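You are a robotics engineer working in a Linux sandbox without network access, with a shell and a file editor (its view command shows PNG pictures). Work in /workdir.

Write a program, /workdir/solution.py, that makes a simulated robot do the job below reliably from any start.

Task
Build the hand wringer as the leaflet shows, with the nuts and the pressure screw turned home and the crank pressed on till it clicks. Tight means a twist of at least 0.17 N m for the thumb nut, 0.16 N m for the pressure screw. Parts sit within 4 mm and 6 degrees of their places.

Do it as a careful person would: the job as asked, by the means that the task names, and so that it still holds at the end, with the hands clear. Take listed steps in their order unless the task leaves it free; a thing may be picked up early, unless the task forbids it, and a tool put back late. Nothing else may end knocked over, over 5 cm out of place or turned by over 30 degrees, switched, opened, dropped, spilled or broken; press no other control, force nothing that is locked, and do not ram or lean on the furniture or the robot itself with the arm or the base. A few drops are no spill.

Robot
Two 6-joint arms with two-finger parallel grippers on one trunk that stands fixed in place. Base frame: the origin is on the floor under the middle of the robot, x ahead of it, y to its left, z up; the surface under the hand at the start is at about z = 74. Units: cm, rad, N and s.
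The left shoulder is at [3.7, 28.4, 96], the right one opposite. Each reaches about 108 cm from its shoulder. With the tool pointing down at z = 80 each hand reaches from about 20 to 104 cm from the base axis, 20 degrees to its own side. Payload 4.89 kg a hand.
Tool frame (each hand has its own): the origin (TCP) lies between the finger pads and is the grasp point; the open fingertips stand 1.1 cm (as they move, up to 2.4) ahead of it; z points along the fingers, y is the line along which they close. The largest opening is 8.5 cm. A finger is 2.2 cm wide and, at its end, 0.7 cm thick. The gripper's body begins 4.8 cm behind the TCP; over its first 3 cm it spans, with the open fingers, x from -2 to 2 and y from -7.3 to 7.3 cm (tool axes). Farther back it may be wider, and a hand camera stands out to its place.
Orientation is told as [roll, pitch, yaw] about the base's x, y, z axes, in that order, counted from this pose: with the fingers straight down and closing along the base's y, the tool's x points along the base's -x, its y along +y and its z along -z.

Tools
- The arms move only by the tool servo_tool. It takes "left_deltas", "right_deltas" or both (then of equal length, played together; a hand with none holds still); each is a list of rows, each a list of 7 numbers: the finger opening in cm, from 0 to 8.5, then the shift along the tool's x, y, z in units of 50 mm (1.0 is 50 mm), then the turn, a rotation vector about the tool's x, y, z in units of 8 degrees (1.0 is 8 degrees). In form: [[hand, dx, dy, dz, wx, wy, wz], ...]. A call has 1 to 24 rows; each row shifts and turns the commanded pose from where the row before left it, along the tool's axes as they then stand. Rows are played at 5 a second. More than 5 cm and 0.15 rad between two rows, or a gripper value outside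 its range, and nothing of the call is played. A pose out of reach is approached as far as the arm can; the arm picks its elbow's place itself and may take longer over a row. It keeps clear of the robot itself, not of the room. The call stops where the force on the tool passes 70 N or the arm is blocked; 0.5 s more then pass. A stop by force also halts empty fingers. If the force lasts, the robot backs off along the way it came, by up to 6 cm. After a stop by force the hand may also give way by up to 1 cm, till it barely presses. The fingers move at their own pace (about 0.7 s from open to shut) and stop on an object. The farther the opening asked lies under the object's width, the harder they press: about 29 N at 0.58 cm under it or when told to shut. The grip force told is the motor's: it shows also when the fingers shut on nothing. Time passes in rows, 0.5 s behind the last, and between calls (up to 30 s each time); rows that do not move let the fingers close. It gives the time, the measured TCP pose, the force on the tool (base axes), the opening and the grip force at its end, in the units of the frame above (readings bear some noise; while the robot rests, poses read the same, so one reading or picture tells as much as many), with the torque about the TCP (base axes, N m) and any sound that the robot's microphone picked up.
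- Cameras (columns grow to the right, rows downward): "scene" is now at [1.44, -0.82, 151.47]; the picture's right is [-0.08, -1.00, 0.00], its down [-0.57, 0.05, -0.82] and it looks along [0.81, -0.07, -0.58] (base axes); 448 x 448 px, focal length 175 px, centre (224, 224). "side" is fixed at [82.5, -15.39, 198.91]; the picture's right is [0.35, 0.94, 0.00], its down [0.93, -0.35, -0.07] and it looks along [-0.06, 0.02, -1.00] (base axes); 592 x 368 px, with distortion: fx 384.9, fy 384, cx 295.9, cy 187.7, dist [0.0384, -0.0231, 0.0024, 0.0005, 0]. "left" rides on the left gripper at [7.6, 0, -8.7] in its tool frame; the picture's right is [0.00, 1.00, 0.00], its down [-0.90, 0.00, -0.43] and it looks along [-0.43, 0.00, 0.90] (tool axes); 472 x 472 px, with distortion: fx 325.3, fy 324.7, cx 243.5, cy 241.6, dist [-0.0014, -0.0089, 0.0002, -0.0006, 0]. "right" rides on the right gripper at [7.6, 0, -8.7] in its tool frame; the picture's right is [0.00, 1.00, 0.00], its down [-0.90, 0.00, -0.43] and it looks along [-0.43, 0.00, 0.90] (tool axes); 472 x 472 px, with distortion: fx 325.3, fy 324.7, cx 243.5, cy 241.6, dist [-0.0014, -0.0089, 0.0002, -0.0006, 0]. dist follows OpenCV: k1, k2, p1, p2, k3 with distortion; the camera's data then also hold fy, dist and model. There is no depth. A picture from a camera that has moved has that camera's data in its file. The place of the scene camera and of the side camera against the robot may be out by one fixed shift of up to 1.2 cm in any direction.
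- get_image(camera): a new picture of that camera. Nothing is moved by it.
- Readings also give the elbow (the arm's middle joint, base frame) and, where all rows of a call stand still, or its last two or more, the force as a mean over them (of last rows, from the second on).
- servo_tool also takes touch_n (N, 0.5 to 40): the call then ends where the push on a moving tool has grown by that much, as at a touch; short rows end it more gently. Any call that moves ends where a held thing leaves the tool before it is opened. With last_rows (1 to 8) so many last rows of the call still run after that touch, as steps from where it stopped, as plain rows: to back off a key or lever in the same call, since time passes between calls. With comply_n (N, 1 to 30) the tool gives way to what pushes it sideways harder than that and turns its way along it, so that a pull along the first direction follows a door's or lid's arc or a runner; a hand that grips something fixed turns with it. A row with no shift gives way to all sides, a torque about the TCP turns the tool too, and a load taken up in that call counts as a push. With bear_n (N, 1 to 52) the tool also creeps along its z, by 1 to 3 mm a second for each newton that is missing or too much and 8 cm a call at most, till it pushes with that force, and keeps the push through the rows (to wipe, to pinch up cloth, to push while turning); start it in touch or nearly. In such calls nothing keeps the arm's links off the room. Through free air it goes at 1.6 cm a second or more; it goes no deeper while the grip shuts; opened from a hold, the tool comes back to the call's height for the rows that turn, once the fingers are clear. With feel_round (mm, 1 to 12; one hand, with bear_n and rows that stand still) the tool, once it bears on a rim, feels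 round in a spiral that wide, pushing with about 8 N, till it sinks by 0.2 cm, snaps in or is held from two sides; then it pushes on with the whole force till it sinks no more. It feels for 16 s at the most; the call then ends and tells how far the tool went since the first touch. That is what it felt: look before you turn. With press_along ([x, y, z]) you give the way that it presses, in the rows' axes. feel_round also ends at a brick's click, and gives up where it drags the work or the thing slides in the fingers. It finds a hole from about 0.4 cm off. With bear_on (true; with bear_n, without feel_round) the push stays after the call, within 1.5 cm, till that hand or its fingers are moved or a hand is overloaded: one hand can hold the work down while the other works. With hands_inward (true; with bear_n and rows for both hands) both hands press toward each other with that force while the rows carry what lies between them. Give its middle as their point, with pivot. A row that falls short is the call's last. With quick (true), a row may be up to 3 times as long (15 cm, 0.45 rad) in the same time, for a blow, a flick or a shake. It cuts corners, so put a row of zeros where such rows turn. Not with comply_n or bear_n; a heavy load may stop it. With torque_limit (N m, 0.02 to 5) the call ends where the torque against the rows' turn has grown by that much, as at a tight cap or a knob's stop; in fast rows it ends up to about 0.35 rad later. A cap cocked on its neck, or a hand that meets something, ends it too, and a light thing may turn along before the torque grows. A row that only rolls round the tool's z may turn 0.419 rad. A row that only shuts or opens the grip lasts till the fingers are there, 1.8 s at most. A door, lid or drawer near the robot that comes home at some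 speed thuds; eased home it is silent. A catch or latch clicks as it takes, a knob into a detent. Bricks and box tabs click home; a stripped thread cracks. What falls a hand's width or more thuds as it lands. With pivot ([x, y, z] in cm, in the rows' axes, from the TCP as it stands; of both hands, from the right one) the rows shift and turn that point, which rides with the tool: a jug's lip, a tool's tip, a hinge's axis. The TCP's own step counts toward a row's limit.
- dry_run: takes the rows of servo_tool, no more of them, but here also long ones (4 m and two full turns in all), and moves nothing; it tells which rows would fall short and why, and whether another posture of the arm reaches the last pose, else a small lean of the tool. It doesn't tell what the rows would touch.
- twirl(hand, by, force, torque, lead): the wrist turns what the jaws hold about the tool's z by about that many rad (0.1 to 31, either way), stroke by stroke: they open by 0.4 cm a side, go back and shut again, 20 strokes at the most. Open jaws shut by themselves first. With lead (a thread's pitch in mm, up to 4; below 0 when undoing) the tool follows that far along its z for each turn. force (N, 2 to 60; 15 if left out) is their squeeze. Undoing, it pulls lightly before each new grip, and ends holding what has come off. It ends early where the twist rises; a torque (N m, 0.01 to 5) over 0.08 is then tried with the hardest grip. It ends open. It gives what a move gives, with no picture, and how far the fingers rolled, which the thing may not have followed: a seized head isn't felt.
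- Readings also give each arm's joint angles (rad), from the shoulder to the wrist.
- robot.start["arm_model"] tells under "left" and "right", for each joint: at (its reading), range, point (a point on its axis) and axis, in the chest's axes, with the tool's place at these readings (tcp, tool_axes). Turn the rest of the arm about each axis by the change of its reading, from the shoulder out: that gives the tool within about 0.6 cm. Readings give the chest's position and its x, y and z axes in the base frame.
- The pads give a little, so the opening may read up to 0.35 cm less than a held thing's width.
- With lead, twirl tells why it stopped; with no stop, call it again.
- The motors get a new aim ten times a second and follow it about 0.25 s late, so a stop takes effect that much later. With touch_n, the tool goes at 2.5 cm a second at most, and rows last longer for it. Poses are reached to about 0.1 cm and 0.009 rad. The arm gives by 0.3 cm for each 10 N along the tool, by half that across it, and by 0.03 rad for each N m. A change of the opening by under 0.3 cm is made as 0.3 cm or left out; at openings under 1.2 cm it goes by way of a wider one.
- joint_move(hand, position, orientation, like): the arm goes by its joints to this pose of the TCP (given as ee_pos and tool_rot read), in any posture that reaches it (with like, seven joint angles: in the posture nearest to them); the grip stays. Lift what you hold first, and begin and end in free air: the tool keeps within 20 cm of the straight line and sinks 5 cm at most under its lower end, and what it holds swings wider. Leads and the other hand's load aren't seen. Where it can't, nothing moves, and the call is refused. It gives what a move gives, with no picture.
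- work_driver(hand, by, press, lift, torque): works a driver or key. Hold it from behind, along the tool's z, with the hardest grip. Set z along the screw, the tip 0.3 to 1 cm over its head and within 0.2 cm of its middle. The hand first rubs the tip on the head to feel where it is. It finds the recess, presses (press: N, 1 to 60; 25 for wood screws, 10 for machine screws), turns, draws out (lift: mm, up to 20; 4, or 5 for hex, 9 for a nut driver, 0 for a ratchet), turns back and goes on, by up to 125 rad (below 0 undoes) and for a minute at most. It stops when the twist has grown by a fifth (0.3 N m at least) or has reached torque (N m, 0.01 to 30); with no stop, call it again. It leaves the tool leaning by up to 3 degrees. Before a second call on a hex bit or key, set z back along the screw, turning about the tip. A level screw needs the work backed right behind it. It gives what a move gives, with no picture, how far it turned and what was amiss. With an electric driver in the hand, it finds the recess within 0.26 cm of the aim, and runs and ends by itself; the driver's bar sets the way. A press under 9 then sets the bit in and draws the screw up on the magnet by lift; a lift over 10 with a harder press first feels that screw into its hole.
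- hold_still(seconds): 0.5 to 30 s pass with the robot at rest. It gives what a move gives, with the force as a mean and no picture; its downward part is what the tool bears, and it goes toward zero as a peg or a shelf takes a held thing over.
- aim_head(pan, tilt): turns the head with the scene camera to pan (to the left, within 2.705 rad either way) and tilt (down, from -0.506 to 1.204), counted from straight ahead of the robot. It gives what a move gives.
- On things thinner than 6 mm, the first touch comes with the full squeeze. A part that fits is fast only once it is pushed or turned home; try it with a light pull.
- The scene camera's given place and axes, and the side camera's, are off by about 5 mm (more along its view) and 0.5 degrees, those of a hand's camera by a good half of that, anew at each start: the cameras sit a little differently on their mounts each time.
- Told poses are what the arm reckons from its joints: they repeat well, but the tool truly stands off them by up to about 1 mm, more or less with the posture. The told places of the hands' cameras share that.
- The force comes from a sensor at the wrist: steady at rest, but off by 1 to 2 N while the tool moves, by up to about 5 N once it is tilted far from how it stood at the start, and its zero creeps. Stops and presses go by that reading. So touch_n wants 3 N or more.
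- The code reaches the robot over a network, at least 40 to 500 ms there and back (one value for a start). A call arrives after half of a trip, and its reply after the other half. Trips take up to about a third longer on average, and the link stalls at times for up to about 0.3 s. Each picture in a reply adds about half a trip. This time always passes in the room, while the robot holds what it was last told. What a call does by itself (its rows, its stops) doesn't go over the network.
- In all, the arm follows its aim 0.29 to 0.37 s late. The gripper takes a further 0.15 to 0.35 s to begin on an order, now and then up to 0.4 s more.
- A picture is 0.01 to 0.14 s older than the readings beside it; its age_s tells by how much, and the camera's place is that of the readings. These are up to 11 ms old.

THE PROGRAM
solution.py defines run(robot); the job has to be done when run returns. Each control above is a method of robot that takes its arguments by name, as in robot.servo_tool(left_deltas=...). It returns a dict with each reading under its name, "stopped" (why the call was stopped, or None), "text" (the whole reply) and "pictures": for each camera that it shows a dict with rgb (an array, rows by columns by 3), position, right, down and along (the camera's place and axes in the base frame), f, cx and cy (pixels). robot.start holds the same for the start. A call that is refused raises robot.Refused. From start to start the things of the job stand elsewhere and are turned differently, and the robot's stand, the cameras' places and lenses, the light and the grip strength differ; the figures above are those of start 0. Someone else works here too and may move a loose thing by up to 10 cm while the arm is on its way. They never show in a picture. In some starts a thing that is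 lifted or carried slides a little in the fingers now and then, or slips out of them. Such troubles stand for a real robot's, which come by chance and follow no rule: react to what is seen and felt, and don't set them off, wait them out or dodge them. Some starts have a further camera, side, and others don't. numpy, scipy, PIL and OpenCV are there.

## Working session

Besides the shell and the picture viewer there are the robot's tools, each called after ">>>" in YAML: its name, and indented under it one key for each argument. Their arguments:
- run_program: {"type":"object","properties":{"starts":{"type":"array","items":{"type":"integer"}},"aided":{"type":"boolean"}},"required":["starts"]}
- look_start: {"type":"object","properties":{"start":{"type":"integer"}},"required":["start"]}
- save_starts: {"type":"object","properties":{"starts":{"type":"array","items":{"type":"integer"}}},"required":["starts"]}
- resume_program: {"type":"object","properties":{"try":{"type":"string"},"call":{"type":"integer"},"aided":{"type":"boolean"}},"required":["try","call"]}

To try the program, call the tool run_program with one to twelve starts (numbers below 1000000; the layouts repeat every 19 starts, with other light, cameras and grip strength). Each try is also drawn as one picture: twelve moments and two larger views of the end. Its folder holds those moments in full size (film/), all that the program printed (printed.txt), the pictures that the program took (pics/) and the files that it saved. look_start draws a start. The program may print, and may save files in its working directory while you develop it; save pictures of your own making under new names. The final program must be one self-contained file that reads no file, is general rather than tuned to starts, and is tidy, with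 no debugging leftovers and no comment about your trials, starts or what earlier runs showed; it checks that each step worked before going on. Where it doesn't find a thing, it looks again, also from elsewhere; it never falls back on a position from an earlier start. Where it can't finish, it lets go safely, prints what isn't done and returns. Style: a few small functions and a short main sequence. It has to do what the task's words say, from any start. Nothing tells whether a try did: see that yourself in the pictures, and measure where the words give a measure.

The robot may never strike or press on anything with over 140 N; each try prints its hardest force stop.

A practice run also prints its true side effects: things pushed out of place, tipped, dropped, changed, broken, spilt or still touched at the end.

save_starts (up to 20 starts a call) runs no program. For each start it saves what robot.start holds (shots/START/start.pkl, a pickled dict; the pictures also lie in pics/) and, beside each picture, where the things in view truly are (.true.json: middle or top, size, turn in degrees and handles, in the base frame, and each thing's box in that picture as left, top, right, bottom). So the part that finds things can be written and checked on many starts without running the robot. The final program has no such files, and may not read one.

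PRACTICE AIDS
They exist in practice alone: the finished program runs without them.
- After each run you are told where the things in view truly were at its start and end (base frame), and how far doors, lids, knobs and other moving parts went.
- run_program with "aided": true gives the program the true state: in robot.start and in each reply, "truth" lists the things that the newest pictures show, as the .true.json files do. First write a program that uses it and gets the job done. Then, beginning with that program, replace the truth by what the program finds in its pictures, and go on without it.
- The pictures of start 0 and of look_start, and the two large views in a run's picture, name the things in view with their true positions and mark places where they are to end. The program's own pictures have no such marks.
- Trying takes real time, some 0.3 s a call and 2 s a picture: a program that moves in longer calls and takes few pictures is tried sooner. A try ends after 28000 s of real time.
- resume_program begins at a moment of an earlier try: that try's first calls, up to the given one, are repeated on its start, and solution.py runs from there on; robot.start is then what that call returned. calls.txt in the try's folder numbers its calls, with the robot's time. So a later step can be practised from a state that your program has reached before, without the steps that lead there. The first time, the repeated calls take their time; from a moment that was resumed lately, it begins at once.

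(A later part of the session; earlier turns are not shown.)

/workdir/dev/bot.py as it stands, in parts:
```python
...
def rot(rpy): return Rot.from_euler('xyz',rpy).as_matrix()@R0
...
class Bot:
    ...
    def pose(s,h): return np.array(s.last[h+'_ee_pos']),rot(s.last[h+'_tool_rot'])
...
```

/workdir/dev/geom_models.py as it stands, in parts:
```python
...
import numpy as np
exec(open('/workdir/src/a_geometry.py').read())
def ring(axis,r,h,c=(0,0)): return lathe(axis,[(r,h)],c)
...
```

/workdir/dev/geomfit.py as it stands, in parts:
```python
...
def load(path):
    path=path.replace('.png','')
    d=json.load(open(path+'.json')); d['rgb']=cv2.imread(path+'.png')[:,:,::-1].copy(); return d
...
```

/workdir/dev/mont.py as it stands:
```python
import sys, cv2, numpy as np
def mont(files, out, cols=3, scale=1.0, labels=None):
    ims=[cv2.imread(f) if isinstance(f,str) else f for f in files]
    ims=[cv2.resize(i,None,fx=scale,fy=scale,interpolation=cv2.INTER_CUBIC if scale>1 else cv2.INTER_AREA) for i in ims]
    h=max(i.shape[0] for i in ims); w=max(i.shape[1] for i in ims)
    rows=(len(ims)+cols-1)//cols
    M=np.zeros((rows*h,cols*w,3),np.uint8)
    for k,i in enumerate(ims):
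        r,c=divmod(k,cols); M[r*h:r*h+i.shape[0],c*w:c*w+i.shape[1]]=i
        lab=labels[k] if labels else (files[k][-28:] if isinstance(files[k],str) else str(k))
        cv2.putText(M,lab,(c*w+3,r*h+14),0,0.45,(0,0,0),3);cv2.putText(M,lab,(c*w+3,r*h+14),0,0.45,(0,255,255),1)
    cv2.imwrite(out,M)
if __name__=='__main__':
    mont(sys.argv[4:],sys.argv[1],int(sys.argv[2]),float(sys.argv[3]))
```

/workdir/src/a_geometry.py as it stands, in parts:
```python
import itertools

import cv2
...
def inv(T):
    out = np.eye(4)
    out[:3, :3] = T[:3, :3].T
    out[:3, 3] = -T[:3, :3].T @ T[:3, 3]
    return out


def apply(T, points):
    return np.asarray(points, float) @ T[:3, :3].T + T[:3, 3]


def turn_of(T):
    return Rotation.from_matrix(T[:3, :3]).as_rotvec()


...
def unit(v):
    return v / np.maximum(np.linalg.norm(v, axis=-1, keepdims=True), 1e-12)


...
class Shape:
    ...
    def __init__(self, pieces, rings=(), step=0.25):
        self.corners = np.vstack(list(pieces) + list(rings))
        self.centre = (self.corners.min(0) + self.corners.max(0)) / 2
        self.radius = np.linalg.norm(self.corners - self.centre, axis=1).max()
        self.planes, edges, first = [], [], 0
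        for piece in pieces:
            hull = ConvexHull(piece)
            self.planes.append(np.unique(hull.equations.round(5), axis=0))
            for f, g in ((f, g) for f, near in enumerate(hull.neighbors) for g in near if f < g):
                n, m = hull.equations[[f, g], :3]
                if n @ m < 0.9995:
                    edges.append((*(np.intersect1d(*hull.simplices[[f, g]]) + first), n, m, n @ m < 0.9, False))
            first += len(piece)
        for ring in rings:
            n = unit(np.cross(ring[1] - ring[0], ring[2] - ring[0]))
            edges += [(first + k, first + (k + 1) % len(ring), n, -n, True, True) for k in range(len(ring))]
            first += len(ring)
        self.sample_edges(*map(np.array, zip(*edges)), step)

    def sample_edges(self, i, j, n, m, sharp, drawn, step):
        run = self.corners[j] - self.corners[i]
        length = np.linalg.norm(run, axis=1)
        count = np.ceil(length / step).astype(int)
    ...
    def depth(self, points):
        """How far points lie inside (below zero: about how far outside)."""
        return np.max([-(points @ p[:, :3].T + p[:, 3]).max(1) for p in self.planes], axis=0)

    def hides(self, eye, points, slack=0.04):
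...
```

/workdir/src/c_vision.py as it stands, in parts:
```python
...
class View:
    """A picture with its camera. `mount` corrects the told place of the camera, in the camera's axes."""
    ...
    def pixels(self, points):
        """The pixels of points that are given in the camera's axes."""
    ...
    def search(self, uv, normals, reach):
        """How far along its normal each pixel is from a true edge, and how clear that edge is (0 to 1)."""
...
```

View /workdir/dev/tmp/a.png

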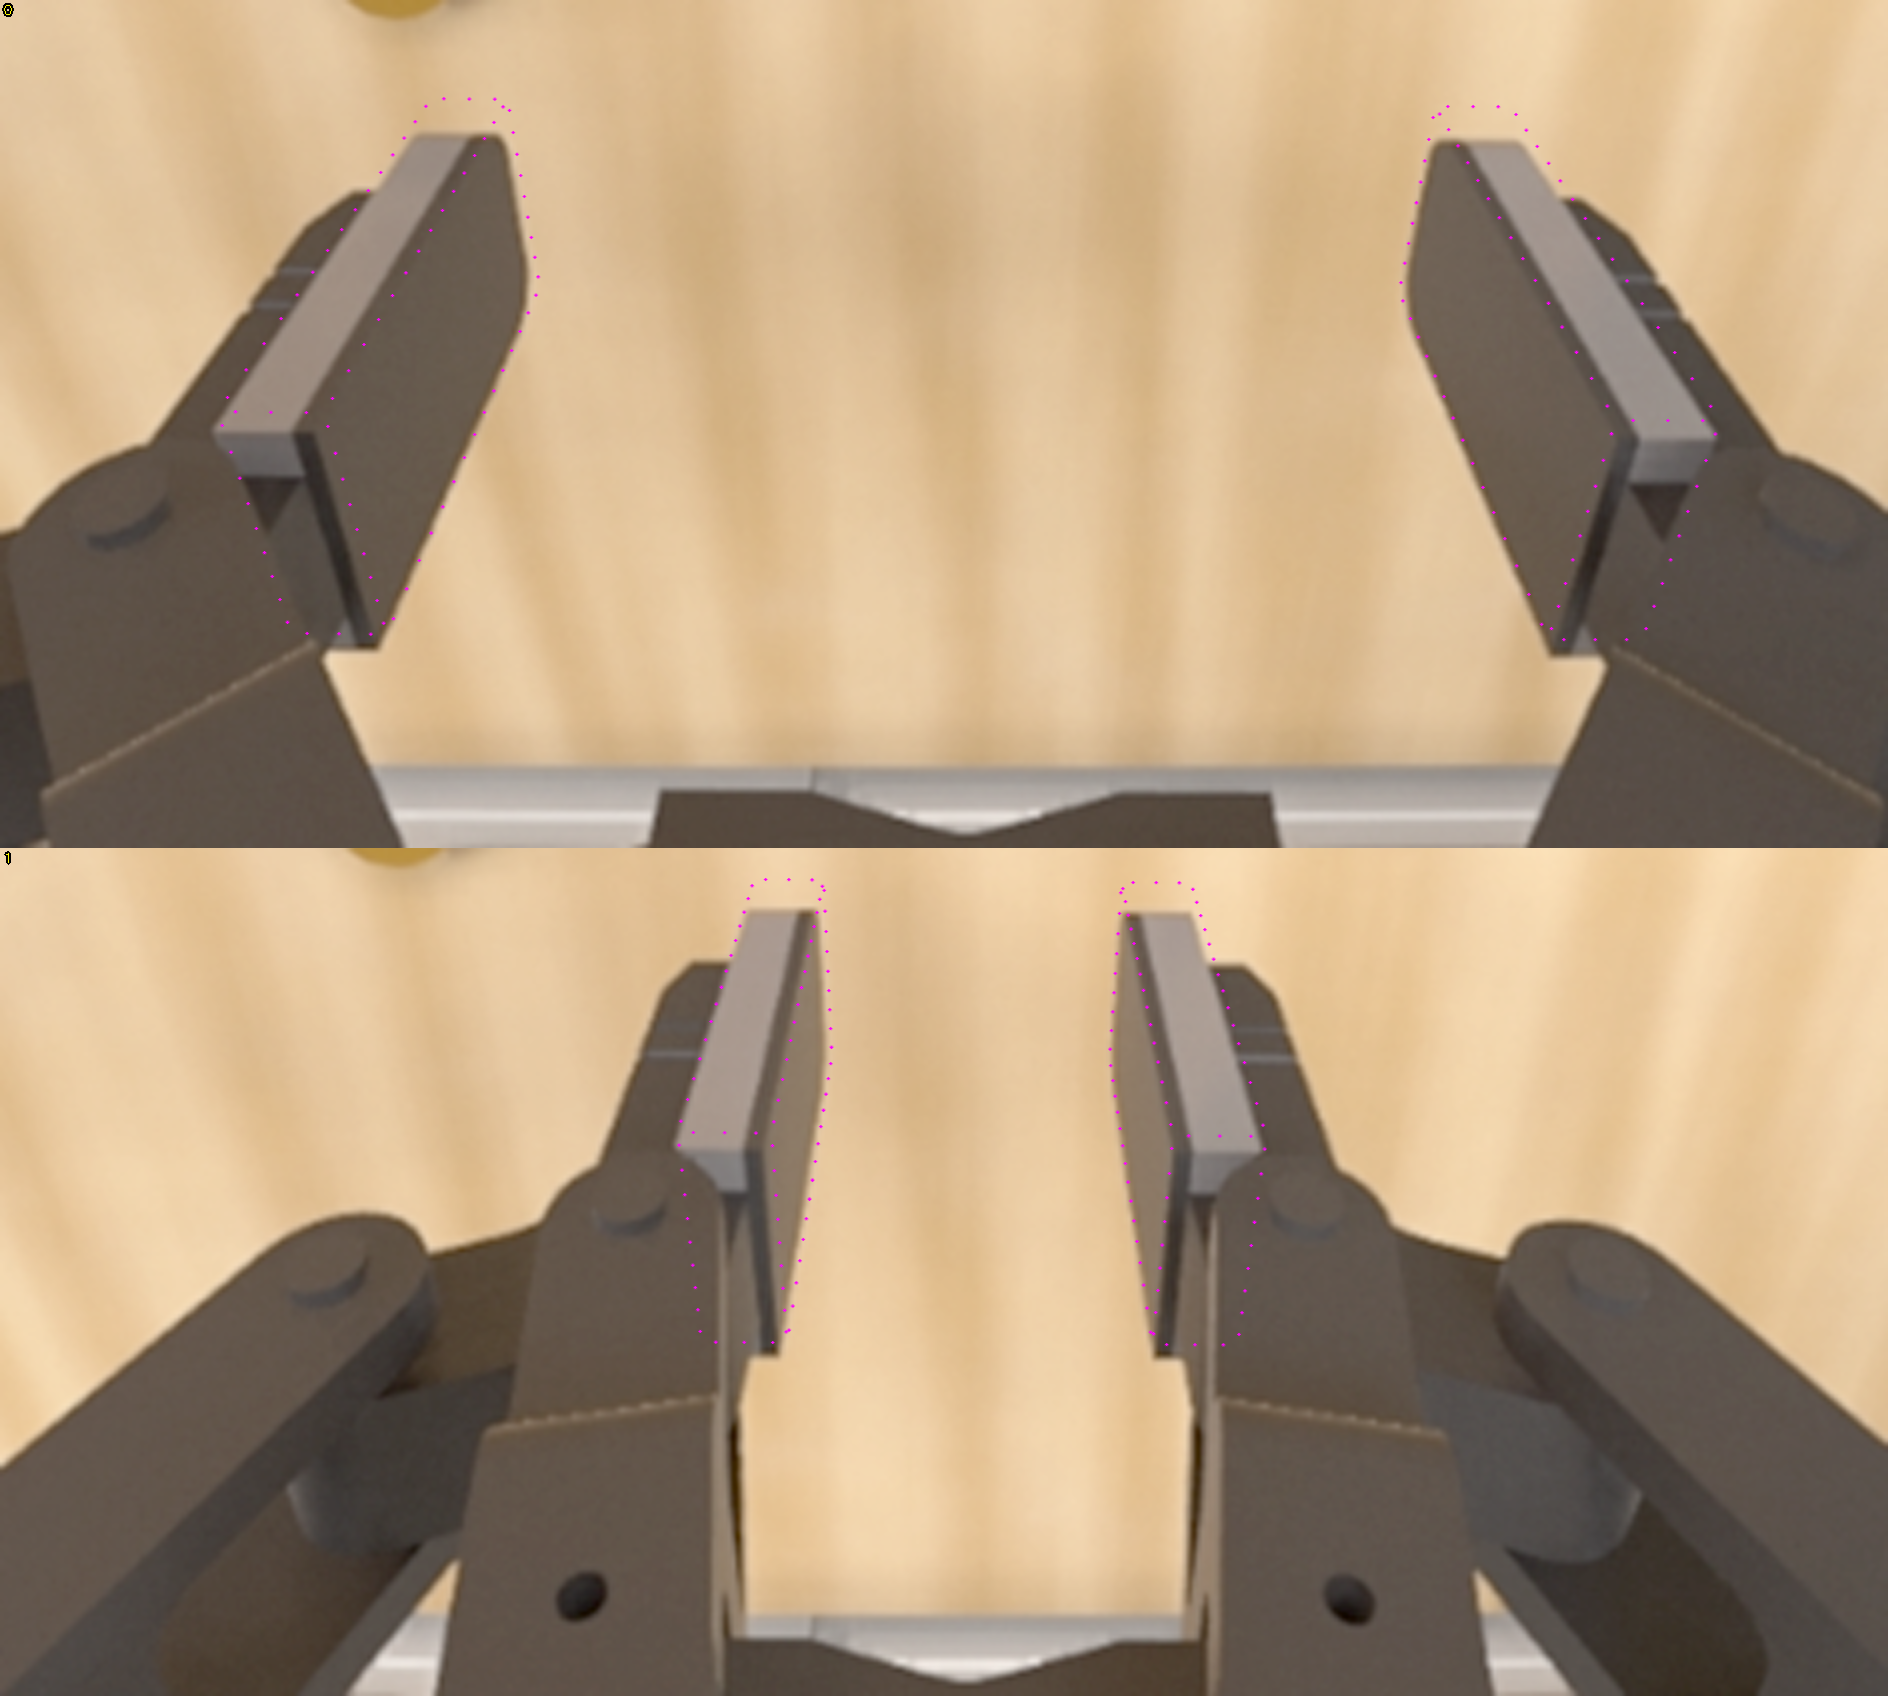

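```bash
cd /workdir && cat > dev/t4.py <<'E'
from geomfit import *
import pickle
from scipy.optimize import least_squares
CAM=np.eye(4);CAM[:3,3]=[7.6,0,-8.7];CAM[:3,:3]=np.array([[0,1,0],[-0.9022,0,-0.4314],[-0.4314,0,0.9022]]).T
s=pickle.load(open('/workdir/shots/1/start.pkl','rb'))
from bot import rot
for h in ('left','right'):
    T=np.eye(4);T[:3,3]=s[h+'_ee_pos'];T[:3,:3]=rot(s[h+'_tool_rot'])
    print((inv(T)@View(s['pictures'][h]).told).round(4), {k:v for k,v in s['pictures'][h].items() if k!='rgb'})
def knuckle(w):
    a=3.7-(8.54-w)/2
    return np.array([1.32+a,-7.75+np.sqrt(5.749**2-a*a)])
def lines(d,w):
    y,z=knuckle(w);hw,e,t0,t1,zb,zt=d
    L=[((hw,t0,zb+.2),(hw,t0,zt-.3)),((hw,t1,zb+.2),(hw,t1,zt-.2)),((hw,t0+.1,zt),(hw,t1-.1,zt)),((hw,t0+.1,zb),(hw,t1-.1,zb)),
       ((-hw,e,zb+.2),(-hw,e,zt-.6)),((hw-.6,e,zt),(-hw+.6,e,zt))]
    P=[];A=[]
    for sg in (1,-1):
        for a,b in L:
            a,b=np.array(a)+(0,w/2,z),np.array(b)+(0,w/2,z)
            n=int(np.linalg.norm(b-a)/0.12)+2 if 0 else 8
            P+=[(a+(b-a)*t)*(1,sg,1) for t in np.linspace(0,1,n)];A+=[unit(b-a)*(1,sg,1)]*n
    return np.array(P),np.array(A)
def run(fs,ws,mount,fitm=False,d=np.array([1.1,0.05,0.17,0.7,0.5,3.9])):
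    vs=[View(load(f)) for f in fs];x=np.r_[d,np.zeros(6)]
    def proj(x,v,P): return v.pixels(apply(inv(CAM@mount@pose(x[6:9],x[9:])),P))
    for reach in (5,4,3,2,2,1.5):
        obs=[]
        for v,w in zip(vs,ws):
            P,A=lines(x[:6],w);uv=proj(x,v,P);nr=unit((proj(x,v,P+.01*A)-uv)[:,::-1]*(1,-1))
            off,cl=v.search(uv,nr,reach);obs.append((uv+off[:,None]*nr,nr,np.sqrt(cl)/(1+(off/(.5*reach))**2)))
        def res(x): return np.r_[np.concatenate([np.sum((proj(x,v,lines(x[:6],w)[0])-u)*n,1)*c for v,w,(u,n,c) in zip(vs,ws,obs)])/.3,(x[:6]-d)/(.3 if fitm<2 else 1e-4),x[6:]/([.3]*3+[.006]*3 if fitm else 1e-5)]
        r=least_squares(res,x);x=r.x
    print(x[:6].round(3),x[6:].round(4),'rms',np.sqrt(np.mean(r.fun**2)).round(2),'sig',np.sqrt(np.diag(np.linalg.inv(r.jac.T@r.jac))).round(4))
    return x
mr,_=pickle.load(open('tmp/right.pk','rb'));ml,_=pickle.load(open('tmp/left.pk','rb'))
print(mr[:3,3],turn_of(mr),ml[:3,3],turn_of(ml))
fs=sorted(glob.glob('/workdir/runs/006_start1/pics/0[4-6]*_right.png'));ws=(8.52,7.04,5.53,4.05,3.04,2.04,1.04)
x=run(fs[:7],ws,mr)
for k in range(7): run(fs[k:k+1],ws[k:k+1],mr)
run(fs[:7],ws,mr,1)
fl=sorted(glob.glob('/workdir/runs/005_start1/pics/*_left.png'))[1:6]
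run(fl,[8.52]*5,ml)
run(fl,[8.52]*5,ml,2,x[:6])
E
cd dev && python3 t4.py
```

```text
[[ 6.000e-04 -9.031e-01 -4.294e-01  7.610e+00]
 [ 1.000e+00 -0.000e+00  1.500e-03 -1.000e-02]
 [-1.400e-03 -4.294e-01  9.031e-01 -8.670e+00]
 [ 0.000e+00  0.000e+00  0.000e+00  1.000e+00]] {'position': array([ 56.95,  34.42, 119.42]), 'right': array([-6.0e-04,  1.0e+00,  1.4e-03]), 'down': array([0.9032, 0.    , 0.4294]), 'along': array([ 0.4294,  0.0015, -0.9032]), 'f': 325.3, 'cx': 243.5, 'cy': 241.6, 'fy': 324.7, 'dist': array([-0.0014, -0.0089,  0.0002, -0.0006,  0.    ]), 'model': 'radial', 'age_s': 0.117}
[[ 8.0000e-04 -9.0320e-01 -4.2920e-01  7.6228e+00]
 [ 1.0000e+00 -4.0000e-04  2.8000e-03 -4.4000e-03]
 [-2.7000e-03 -4.2920e-01  9.0320e-01 -8.6053e+00]
 [ 0.0000e+00  0.0000e+00  0.0000e+00  1.0000e+00]] {'position': array([ 47.03, -12.03, 112.99]), 'right': array([-8.0e-04,  1.0e+00, -1.4e-03]), 'down': array([0.9023, 0.0013, 0.431 ]), 'along': array([ 4.310e-01, -8.000e-04, -9.023e-01]), 'f': 325.3, 'cx': 243.5, 'cy': 241.6, 'fy': 324.7, 'dist': array([-0.0014, -0.0089,  0.0002, -0.0006,  0.    ]), 'model': 'radial', 'age_s': 0.104}
[-0.05738105  0.00974452 -0.30706806] [-0.001588    0.00612365 -0.00865106] [ 0.11054003 -0.0614703   0.36272222] [ 0.00131658  0.00294867 -0.00440334]
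[ 0.986 -0.04   0.182  0.697  0.646  4.071] [ 0. -0. -0.  0.  0. -0.] rms 0.78 sig [0.0036 0.0013 0.0022 0.0023 0.004  0.0058 0.     0.     0.     0.
 0.     0.    ]
[ 0.964 -0.07   0.215  0.727  0.659  4.104] [ 0.  0.  0. -0.  0. -0.] rms 0.86 sig [0.0067 0.0036 0.0068 0.0068 0.0069 0.0095 0.     0.     0.     0.
 0.     0.    ]
[ 0.958 -0.064  0.207  0.715  0.677  4.114] [ 0.  0.  0. -0.  0. -0.] rms 0.86 sig [0.0082 0.0037 0.007  0.0073 0.0089 0.0123 0.     0.     0.     0.
 0.     0.    ]
[ 0.946 -0.045  0.208  0.719  0.688  4.133] [ 0.  0.  0. -0.  0. -0.] rms 0.87 sig [0.0105 0.0037 0.0071 0.0076 0.0118 0.0164 0.     0.     0.     0.
 0.     0.    ]
[ 0.97  -0.034  0.187  0.696  0.669  4.09 ] [ 0.  0.  0. -0.  0. -0.] rms 0.85 sig [0.0151 0.0039 0.0071 0.0081 0.0171 0.0242 0.     0.     0.     0.
 0.     0.    ]
[ 0.924 -0.017  0.198  0.707  0.722  4.176] [ 0.  0.  0. -0.  0. -0.] rms 0.83 sig [0.0188 0.0036 0.0071 0.0082 0.0215 0.0305 0.     0.     0.     0.
 0.     0.    ]
[ 0.859 -0.011  0.199  0.722  0.793  4.283] [ 0.  0.  0. -0.  0. -0.] rms 0.82 sig [0.0288 0.0038 0.0073 0.0089 0.0327 0.0471 0.     0.     0.     0.
 0.     0.    ]
[7.730e-01 1.000e-03 1.920e-01 7.250e-01 8.860e-01 4.422e+00] [ 0.  0.  0. -0.  0. -0.] rms 0.83 sig [0.0515 0.0038 0.0074 0.0105 0.0584 0.0845 0.     0.     0.     0.
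 0.     0.    ]
[ 1.054 -0.023  0.153  0.665  0.531  3.96 ] [ 0.038   0.068  -0.0688  0.0057 -0.0007  0.001 ] rms 0.55 sig [0.0036 0.0019 0.0018 0.0021 0.1732 0.1734 0.008  0.0759 0.1562 0.0012
 0.0006 0.0003]
[ 0.956 -0.07   0.233  0.757  0.785  4.235] [-0. -0. -0.  0. -0.  0.] rms 0.66 sig [0.0022 0.0012 0.0021 0.0023 0.0024 0.003  0.     0.     0.     0.
 0.     0.    ]
[ 0.987 -0.04   0.182  0.697  0.646  4.071] [-0.0262  0.1005 -0.0553  0.0034  0.0016  0.    ] rms 0.62 sig [0.0001 0.0001 0.0001 0.0001 0.0001 0.0001 0.0126 0.0063 0.0023 0.0007
 0.001  0.0004]
```

```bash
cd /workdir/dev && sed -i 's/hw,e,t0,t1,zb,zt=d/hw,e,t0,t1,zb,zt,zf=d/; s/((hw-.6,e,zt),(-hw+.6,e,zt))/((hw-.6,e,zf),(-hw+.6,e,zf))/; s/0.5,3.9\])/0.5,3.9,4.3])/; s/x\[6:9\],x\[9:\]/x[7:10],x[10:]/; s/x\[:6\]/x[:7]/g; s/x\[6:\]/x[7:]/g' t4.py && sed -i 's/^for k in range(7): run.*//' t4.py && python3 t4.py | tail -9
```

```text
[-0.05738105  0.00974452 -0.30706806] [-0.001588    0.00612365 -0.00865106] [ 0.11054003 -0.0614703   0.36272222] [ 0.00131658  0.00294867 -0.00440334]
[ 1.061 -0.013  0.156  0.658  0.567  3.954  4.264] [ 0.  0.  0. -0.  0. -0.] rms 0.9 sig [0.0055 0.002  0.003  0.0033 0.006  0.009  0.0107 0.     0.     0.
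 0.     0.     0.    ]
[1.100e+00 4.000e-03 1.480e-01 6.590e-01 5.310e-01 3.945e+00 4.296e+00] [ 0.0383  0.0244 -0.0672  0.0048 -0.0006  0.001 ] rms 0.36 sig [0.0038 0.0018 0.0018 0.0021 0.15   0.1502 0.1502 0.0066 0.066  0.1353
 0.0012 0.0005 0.0003]
[ 0.965 -0.066  0.227  0.75   0.777  4.222  4.256] [-0. -0. -0.  0. -0.  0.] rms 0.67 sig [0.0463 0.023  0.0318 0.0356 0.041  0.0654 0.0508 0.     0.     0.
 0.     0.     0.    ]
[ 1.061 -0.013  0.155  0.658  0.567  3.954  4.264] [-0.0146  0.0725 -0.0998  0.0014  0.0006  0.0004] rms 0.59 sig [0.0001 0.0001 0.0001 0.0001 0.0001 0.0001 0.0001 0.0103 0.0058 0.0022
 0.0006 0.0008 0.0004]
```

```bash
cd /workdir
python3 - <<'E'
import re
s=open('/workdir/src/a_geometry.py').read()
s=s.replace("import itertools\n","import functools\nimport itertools\n")
s=s.replace('''        self.sample_edges(*map(np.array, zip(*edges)), step)
''','''        self.sample_edges(*map(np.array, zip(*edges)), step)
        self.all_planes, self.firsts = np.vstack(self.planes), np.cumsum([0, *map(len, self.planes[:-1])])
        probes = np.vstack([self.corners, self.points])
        self.probes = probes[np.unique(np.round(probes / 0.5), axis=0, return_index=True)[1]]
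''').replace('''        self.sample_edges(*map(np.array, zip(*edges)), step)
        self.all_planes, self.firsts = np.vstack(self.planes), np.cumsum([0, *map(len, self.planes[:-1])])
''','''        self.all_planes, self.firsts = np.vstack(self.planes), np.cumsum([0, *map(len, self.planes[:-1])])
        self.sample_edges(*map(np.array, zip(*edges)), step)
''')
s=s.replace('''        return np.max([-(points @ p[:, :3].T + p[:, 3]).max(1) for p in self.planes], axis=0)
''','''        outside = self.all_planes[:, :3] @ points.T + self.all_planes[:, 3:]
        return -np.maximum.reduceat(outside, self.firsts).min(0)

    def distance(self, points, within):
        """About how far the nearest of the points is from the shape, if that is less than `within`."""
        near = np.all((points > self.low - within) & (points < self.high + within), axis=1)
        return min(within, -self.depth(points[near]).max()) if near.any() else within
''')
s=s.replace('''        self.centre = (self.corners.min(0) + self.corners.max(0)) / 2
''','''        self.low, self.high = self.corners.min(0), self.corners.max(0)
        self.centre = (self.low + self.high) / 2
''')
s+='''

def clearance(these, those, within=3.0):
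    """The least distance between two lists of (shape, pose), if that is less than `within`."""
    for (a, A), (b, B) in itertools.product(these, those):
        between = inv(B) @ A
        if np.linalg.norm(apply(between, a.centre) - b.centre) < a.radius + b.radius + within:
            within = b.distance(apply(between, a.probes), within)
            within = a.distance(apply(inv(between), b.probes), within)
    return within
'''
open('/workdir/src/a_geometry.py','w').write(s)
E
cd dev && python3 - <<'E'
import pickle,numpy as np
for f in ('right','left'):
    m,R=pickle.load(open(f'tmp/{f}.pk','rb'))
    for d,T in R: print({k:round(float(v),2) for k,v in d.items()},T[:3,3].round(2),np.degrees(np.arctan2(T[1,0],T[0,0])).round(1))
E
cd .. && python3 - <<'E'
import sys; sys.path.insert(0,'dev')
from mont import *
fs=['runs/005_start1/pics/%03d_left.png'%n for n in (127,137,141,144)]+['runs/006_start1/pics/081_side.png','runs/006_start1/pics/000_scene.png']
mont([cv2.rotate(cv2.imread(f),cv2.ROTATE_180) if 'left' in f else cv2.imread(f) for f in fs],'dev/tmp/b.png',3,1.0)
E
```

```text
{'px': 11.2, 'pw': 0.99, 'y0': 1.54, 'y1': 3.33, 'pt': 19.15, 'ch': 0.21, 'chz': 0.4, 'bx': 13.48, 'by': 6.98, 'b0': 0.43, 'b1': 1.44, 'sill': 6.9, 'sr': 0.28, 'st': 21.8, 'sy': 2.46, 'bw': 0.6, 'bt': 8.24, 'be': 8.3, 'bl': 7.47, 'bb': 4.2, 'gy': 6.57, 'gz': 6.9, 'pr': 0.32, 'pz': 9.46, 'py': 6.19, 'rl': 6.05, 'r0': 2.91, 'r1': 3.29, 'r2': 3.29, 'rz': 2.07, 'el': 1.78, 'e0': 8.6, 'e1': 9.23, 'e2': 9.24} [68.49  2.42 74.  ] -88.2
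{'h': 1.8, 'w': 1.46, 'l': 2.1, 'b': 1.51, 'fi': 1.05, 'g': 0.63, 'go': 0.93, 'hi': 1.21, 'gv': 0.15} [ 43.43 -18.86  74.  ] -105.4
{'h': 2.2, 'w': 1.46, 'l': 2.09, 'b': 1.5, 'fi': 1.05, 'g': 0.63, 'lo': 0.62, 'gw': 0.21, 'gp': 0.94} [ 43.28 -11.91  74.  ] -108.6
{'h': 3.8, 'w': 1.47, 'l': 2.1, 'b': 1.51, 'fi': 1.05, 'g': 0.63, 'go': 0.93, 'hi': 3.23, 'gv': -0.0, 'lo': 0.61, 'gw': 0.22, 'gp': 0.91} [ 50.35 -10.49  74.  ] -164.6
{'a': 8.49, 'b': 2.79, 'a0': 8.38, 'b0': 2.69, 'r': 0.54, 'h': 1.8, 't': 0.28} [ 48.76 -28.84  74.  ] 5.9
{'a': 12.38, 'b': 2.2, 'h': 1.09, 'r': 0.57, 'r2': 0.42, 'x': 11.19} [ 56.86 -36.69  74.  ] -0.6
{'r': 1.18, 'h': 1.33} [ 83.38 -35.7   74.  ] 1.3
{'r': 2.39, 'h': 2.36, 'hr': 0.61, 'hr2': 0.5} [ 72.21 -27.96  74.  ] 1.7
{'r': 1.25, 'z': 0.4, 'h': 1.42, 'r0': 0.95, 'hr': 0.28} [55.43  2.59 74.  ] 1.8
{'bw': 0.72, 'bl': 2.49, 'bt': 0.39, 'hr': 0.89, 'h0': 1.21, 'h1': 0.54, 'sr': 0.47, 's': 4.94} [ 54.21 -20.56  74.87] -51.7
{'hr': 1.05, 'h0': 1.71, 't': 0.49, 't2': 0.5, 'L': 6.01, 'w': 0.6, 'br': 0.89, 'g0': 0.85, 'gr': 1.09, 'ga': 0.95, 'gb': 0.84, 'g1': 0.64, 'gl': 5.49, 'mr': 0.77} [ 64.69 -15.89  75.09] 18.5
{'px': 11.2, 'pw': 0.99, 'y0': 1.54, 'y1': 3.33, 'pt': 19.15, 'ch': 0.21, 'chz': 0.4, 'bx': 13.48, 'by': 6.98, 'b0': 0.43, 'b1': 1.44, 'sill': 6.9, 'sr': 0.28, 'st': 21.8, 'sy': 2.46, 'bw': 0.6, 'bt': 8.24, 'be': 8.3, 'bl': 7.47, 'bb': 4.2, 'gy': 6.57, 'gz': 6.9, 'pr': 0.32, 'pz': 9.46, 'py': 6.19, 'rl': 6.05, 'r0': 2.91, 'r1': 3.29, 'r2': 3.29, 'rz': 2.07, 'el': 1.78, 'e0': 8.6, 'e1': 9.23, 'e2': 9.24} [68.64  2.38 74.  ] -88.4
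{'h': 1.8, 'w': 1.46, 'l': 2.1, 'b': 1.51, 'fi': 1.05, 'g': 0.63, 'go': 0.93, 'hi': 1.21, 'gv': 0.15} [46.48 15.31 74.  ] -82.8
{'h': 3.8, 'w': 1.47, 'l': 2.1, 'b': 1.51, 'fi': 1.05, 'g': 0.63, 'go': 0.93, 'hi': 3.23, 'gv': -0.0, 'lo': 0.61, 'gw': 0.22, 'gp': 0.91} [49.49  9.36 74.  ] -81.2
{'h': 2.2, 'w': 1.46, 'l': 2.09, 'b': 1.5, 'fi': 1.05, 'g': 0.63, 'lo': 0.62, 'gw': 0.21, 'gp': 0.94} [42.19  4.14 74.  ] -88.8
{'r': 1.19, 'z': 0.38, 'h': 1.53, 'r0': 0.99, 'hr': 0.31} [39.71 14.53 74.  ] -5.1
{'r': 1.89, 'a': 7.99, 'cr': 0.85, 'c': 9.6, 'sr': 0.52, 's0': 13.12, 's1': 15.57} [57.8  21.99 76.67] -0.2
{'r': 1.9, 'a': 8.0, 'cr': 0.81, 'c': 9.6, 'sr': 0.56, 's0': 13.12, 's1': 13.08} [57.81 29.06 76.69] 0.0
{'e0': 9.8, 'e1': 12.58, 'ey': 3.58, 'eh': 1.18, 'w': 1.41, 'bh': 1.85, 'b2': 1.2, 'r': 1.78, 'h': 1.99, 'hr': 0.44, 'hr2': 0.35, 'hx': 11.19, 'hy': 2.43, 'cr': 0.69, 'cr2': 0.45} [57.18 38.79 74.  ] 0.7
{'x1': 2.2, 'x2': 5.0, 'x3': 7.46, 'x4': 9.6, 'x5': 13.13, 'x6': 13.38, 'x7': 13.19, 'z1': 2.6, 'z2': 2.27, 'z3': 1.68, 'z4': 1.0, 't': 0.48, 'w': 1.3, 'pr': 0.3, 'pz': 3.21} [59.66 54.55 74.  ] 139.3
```

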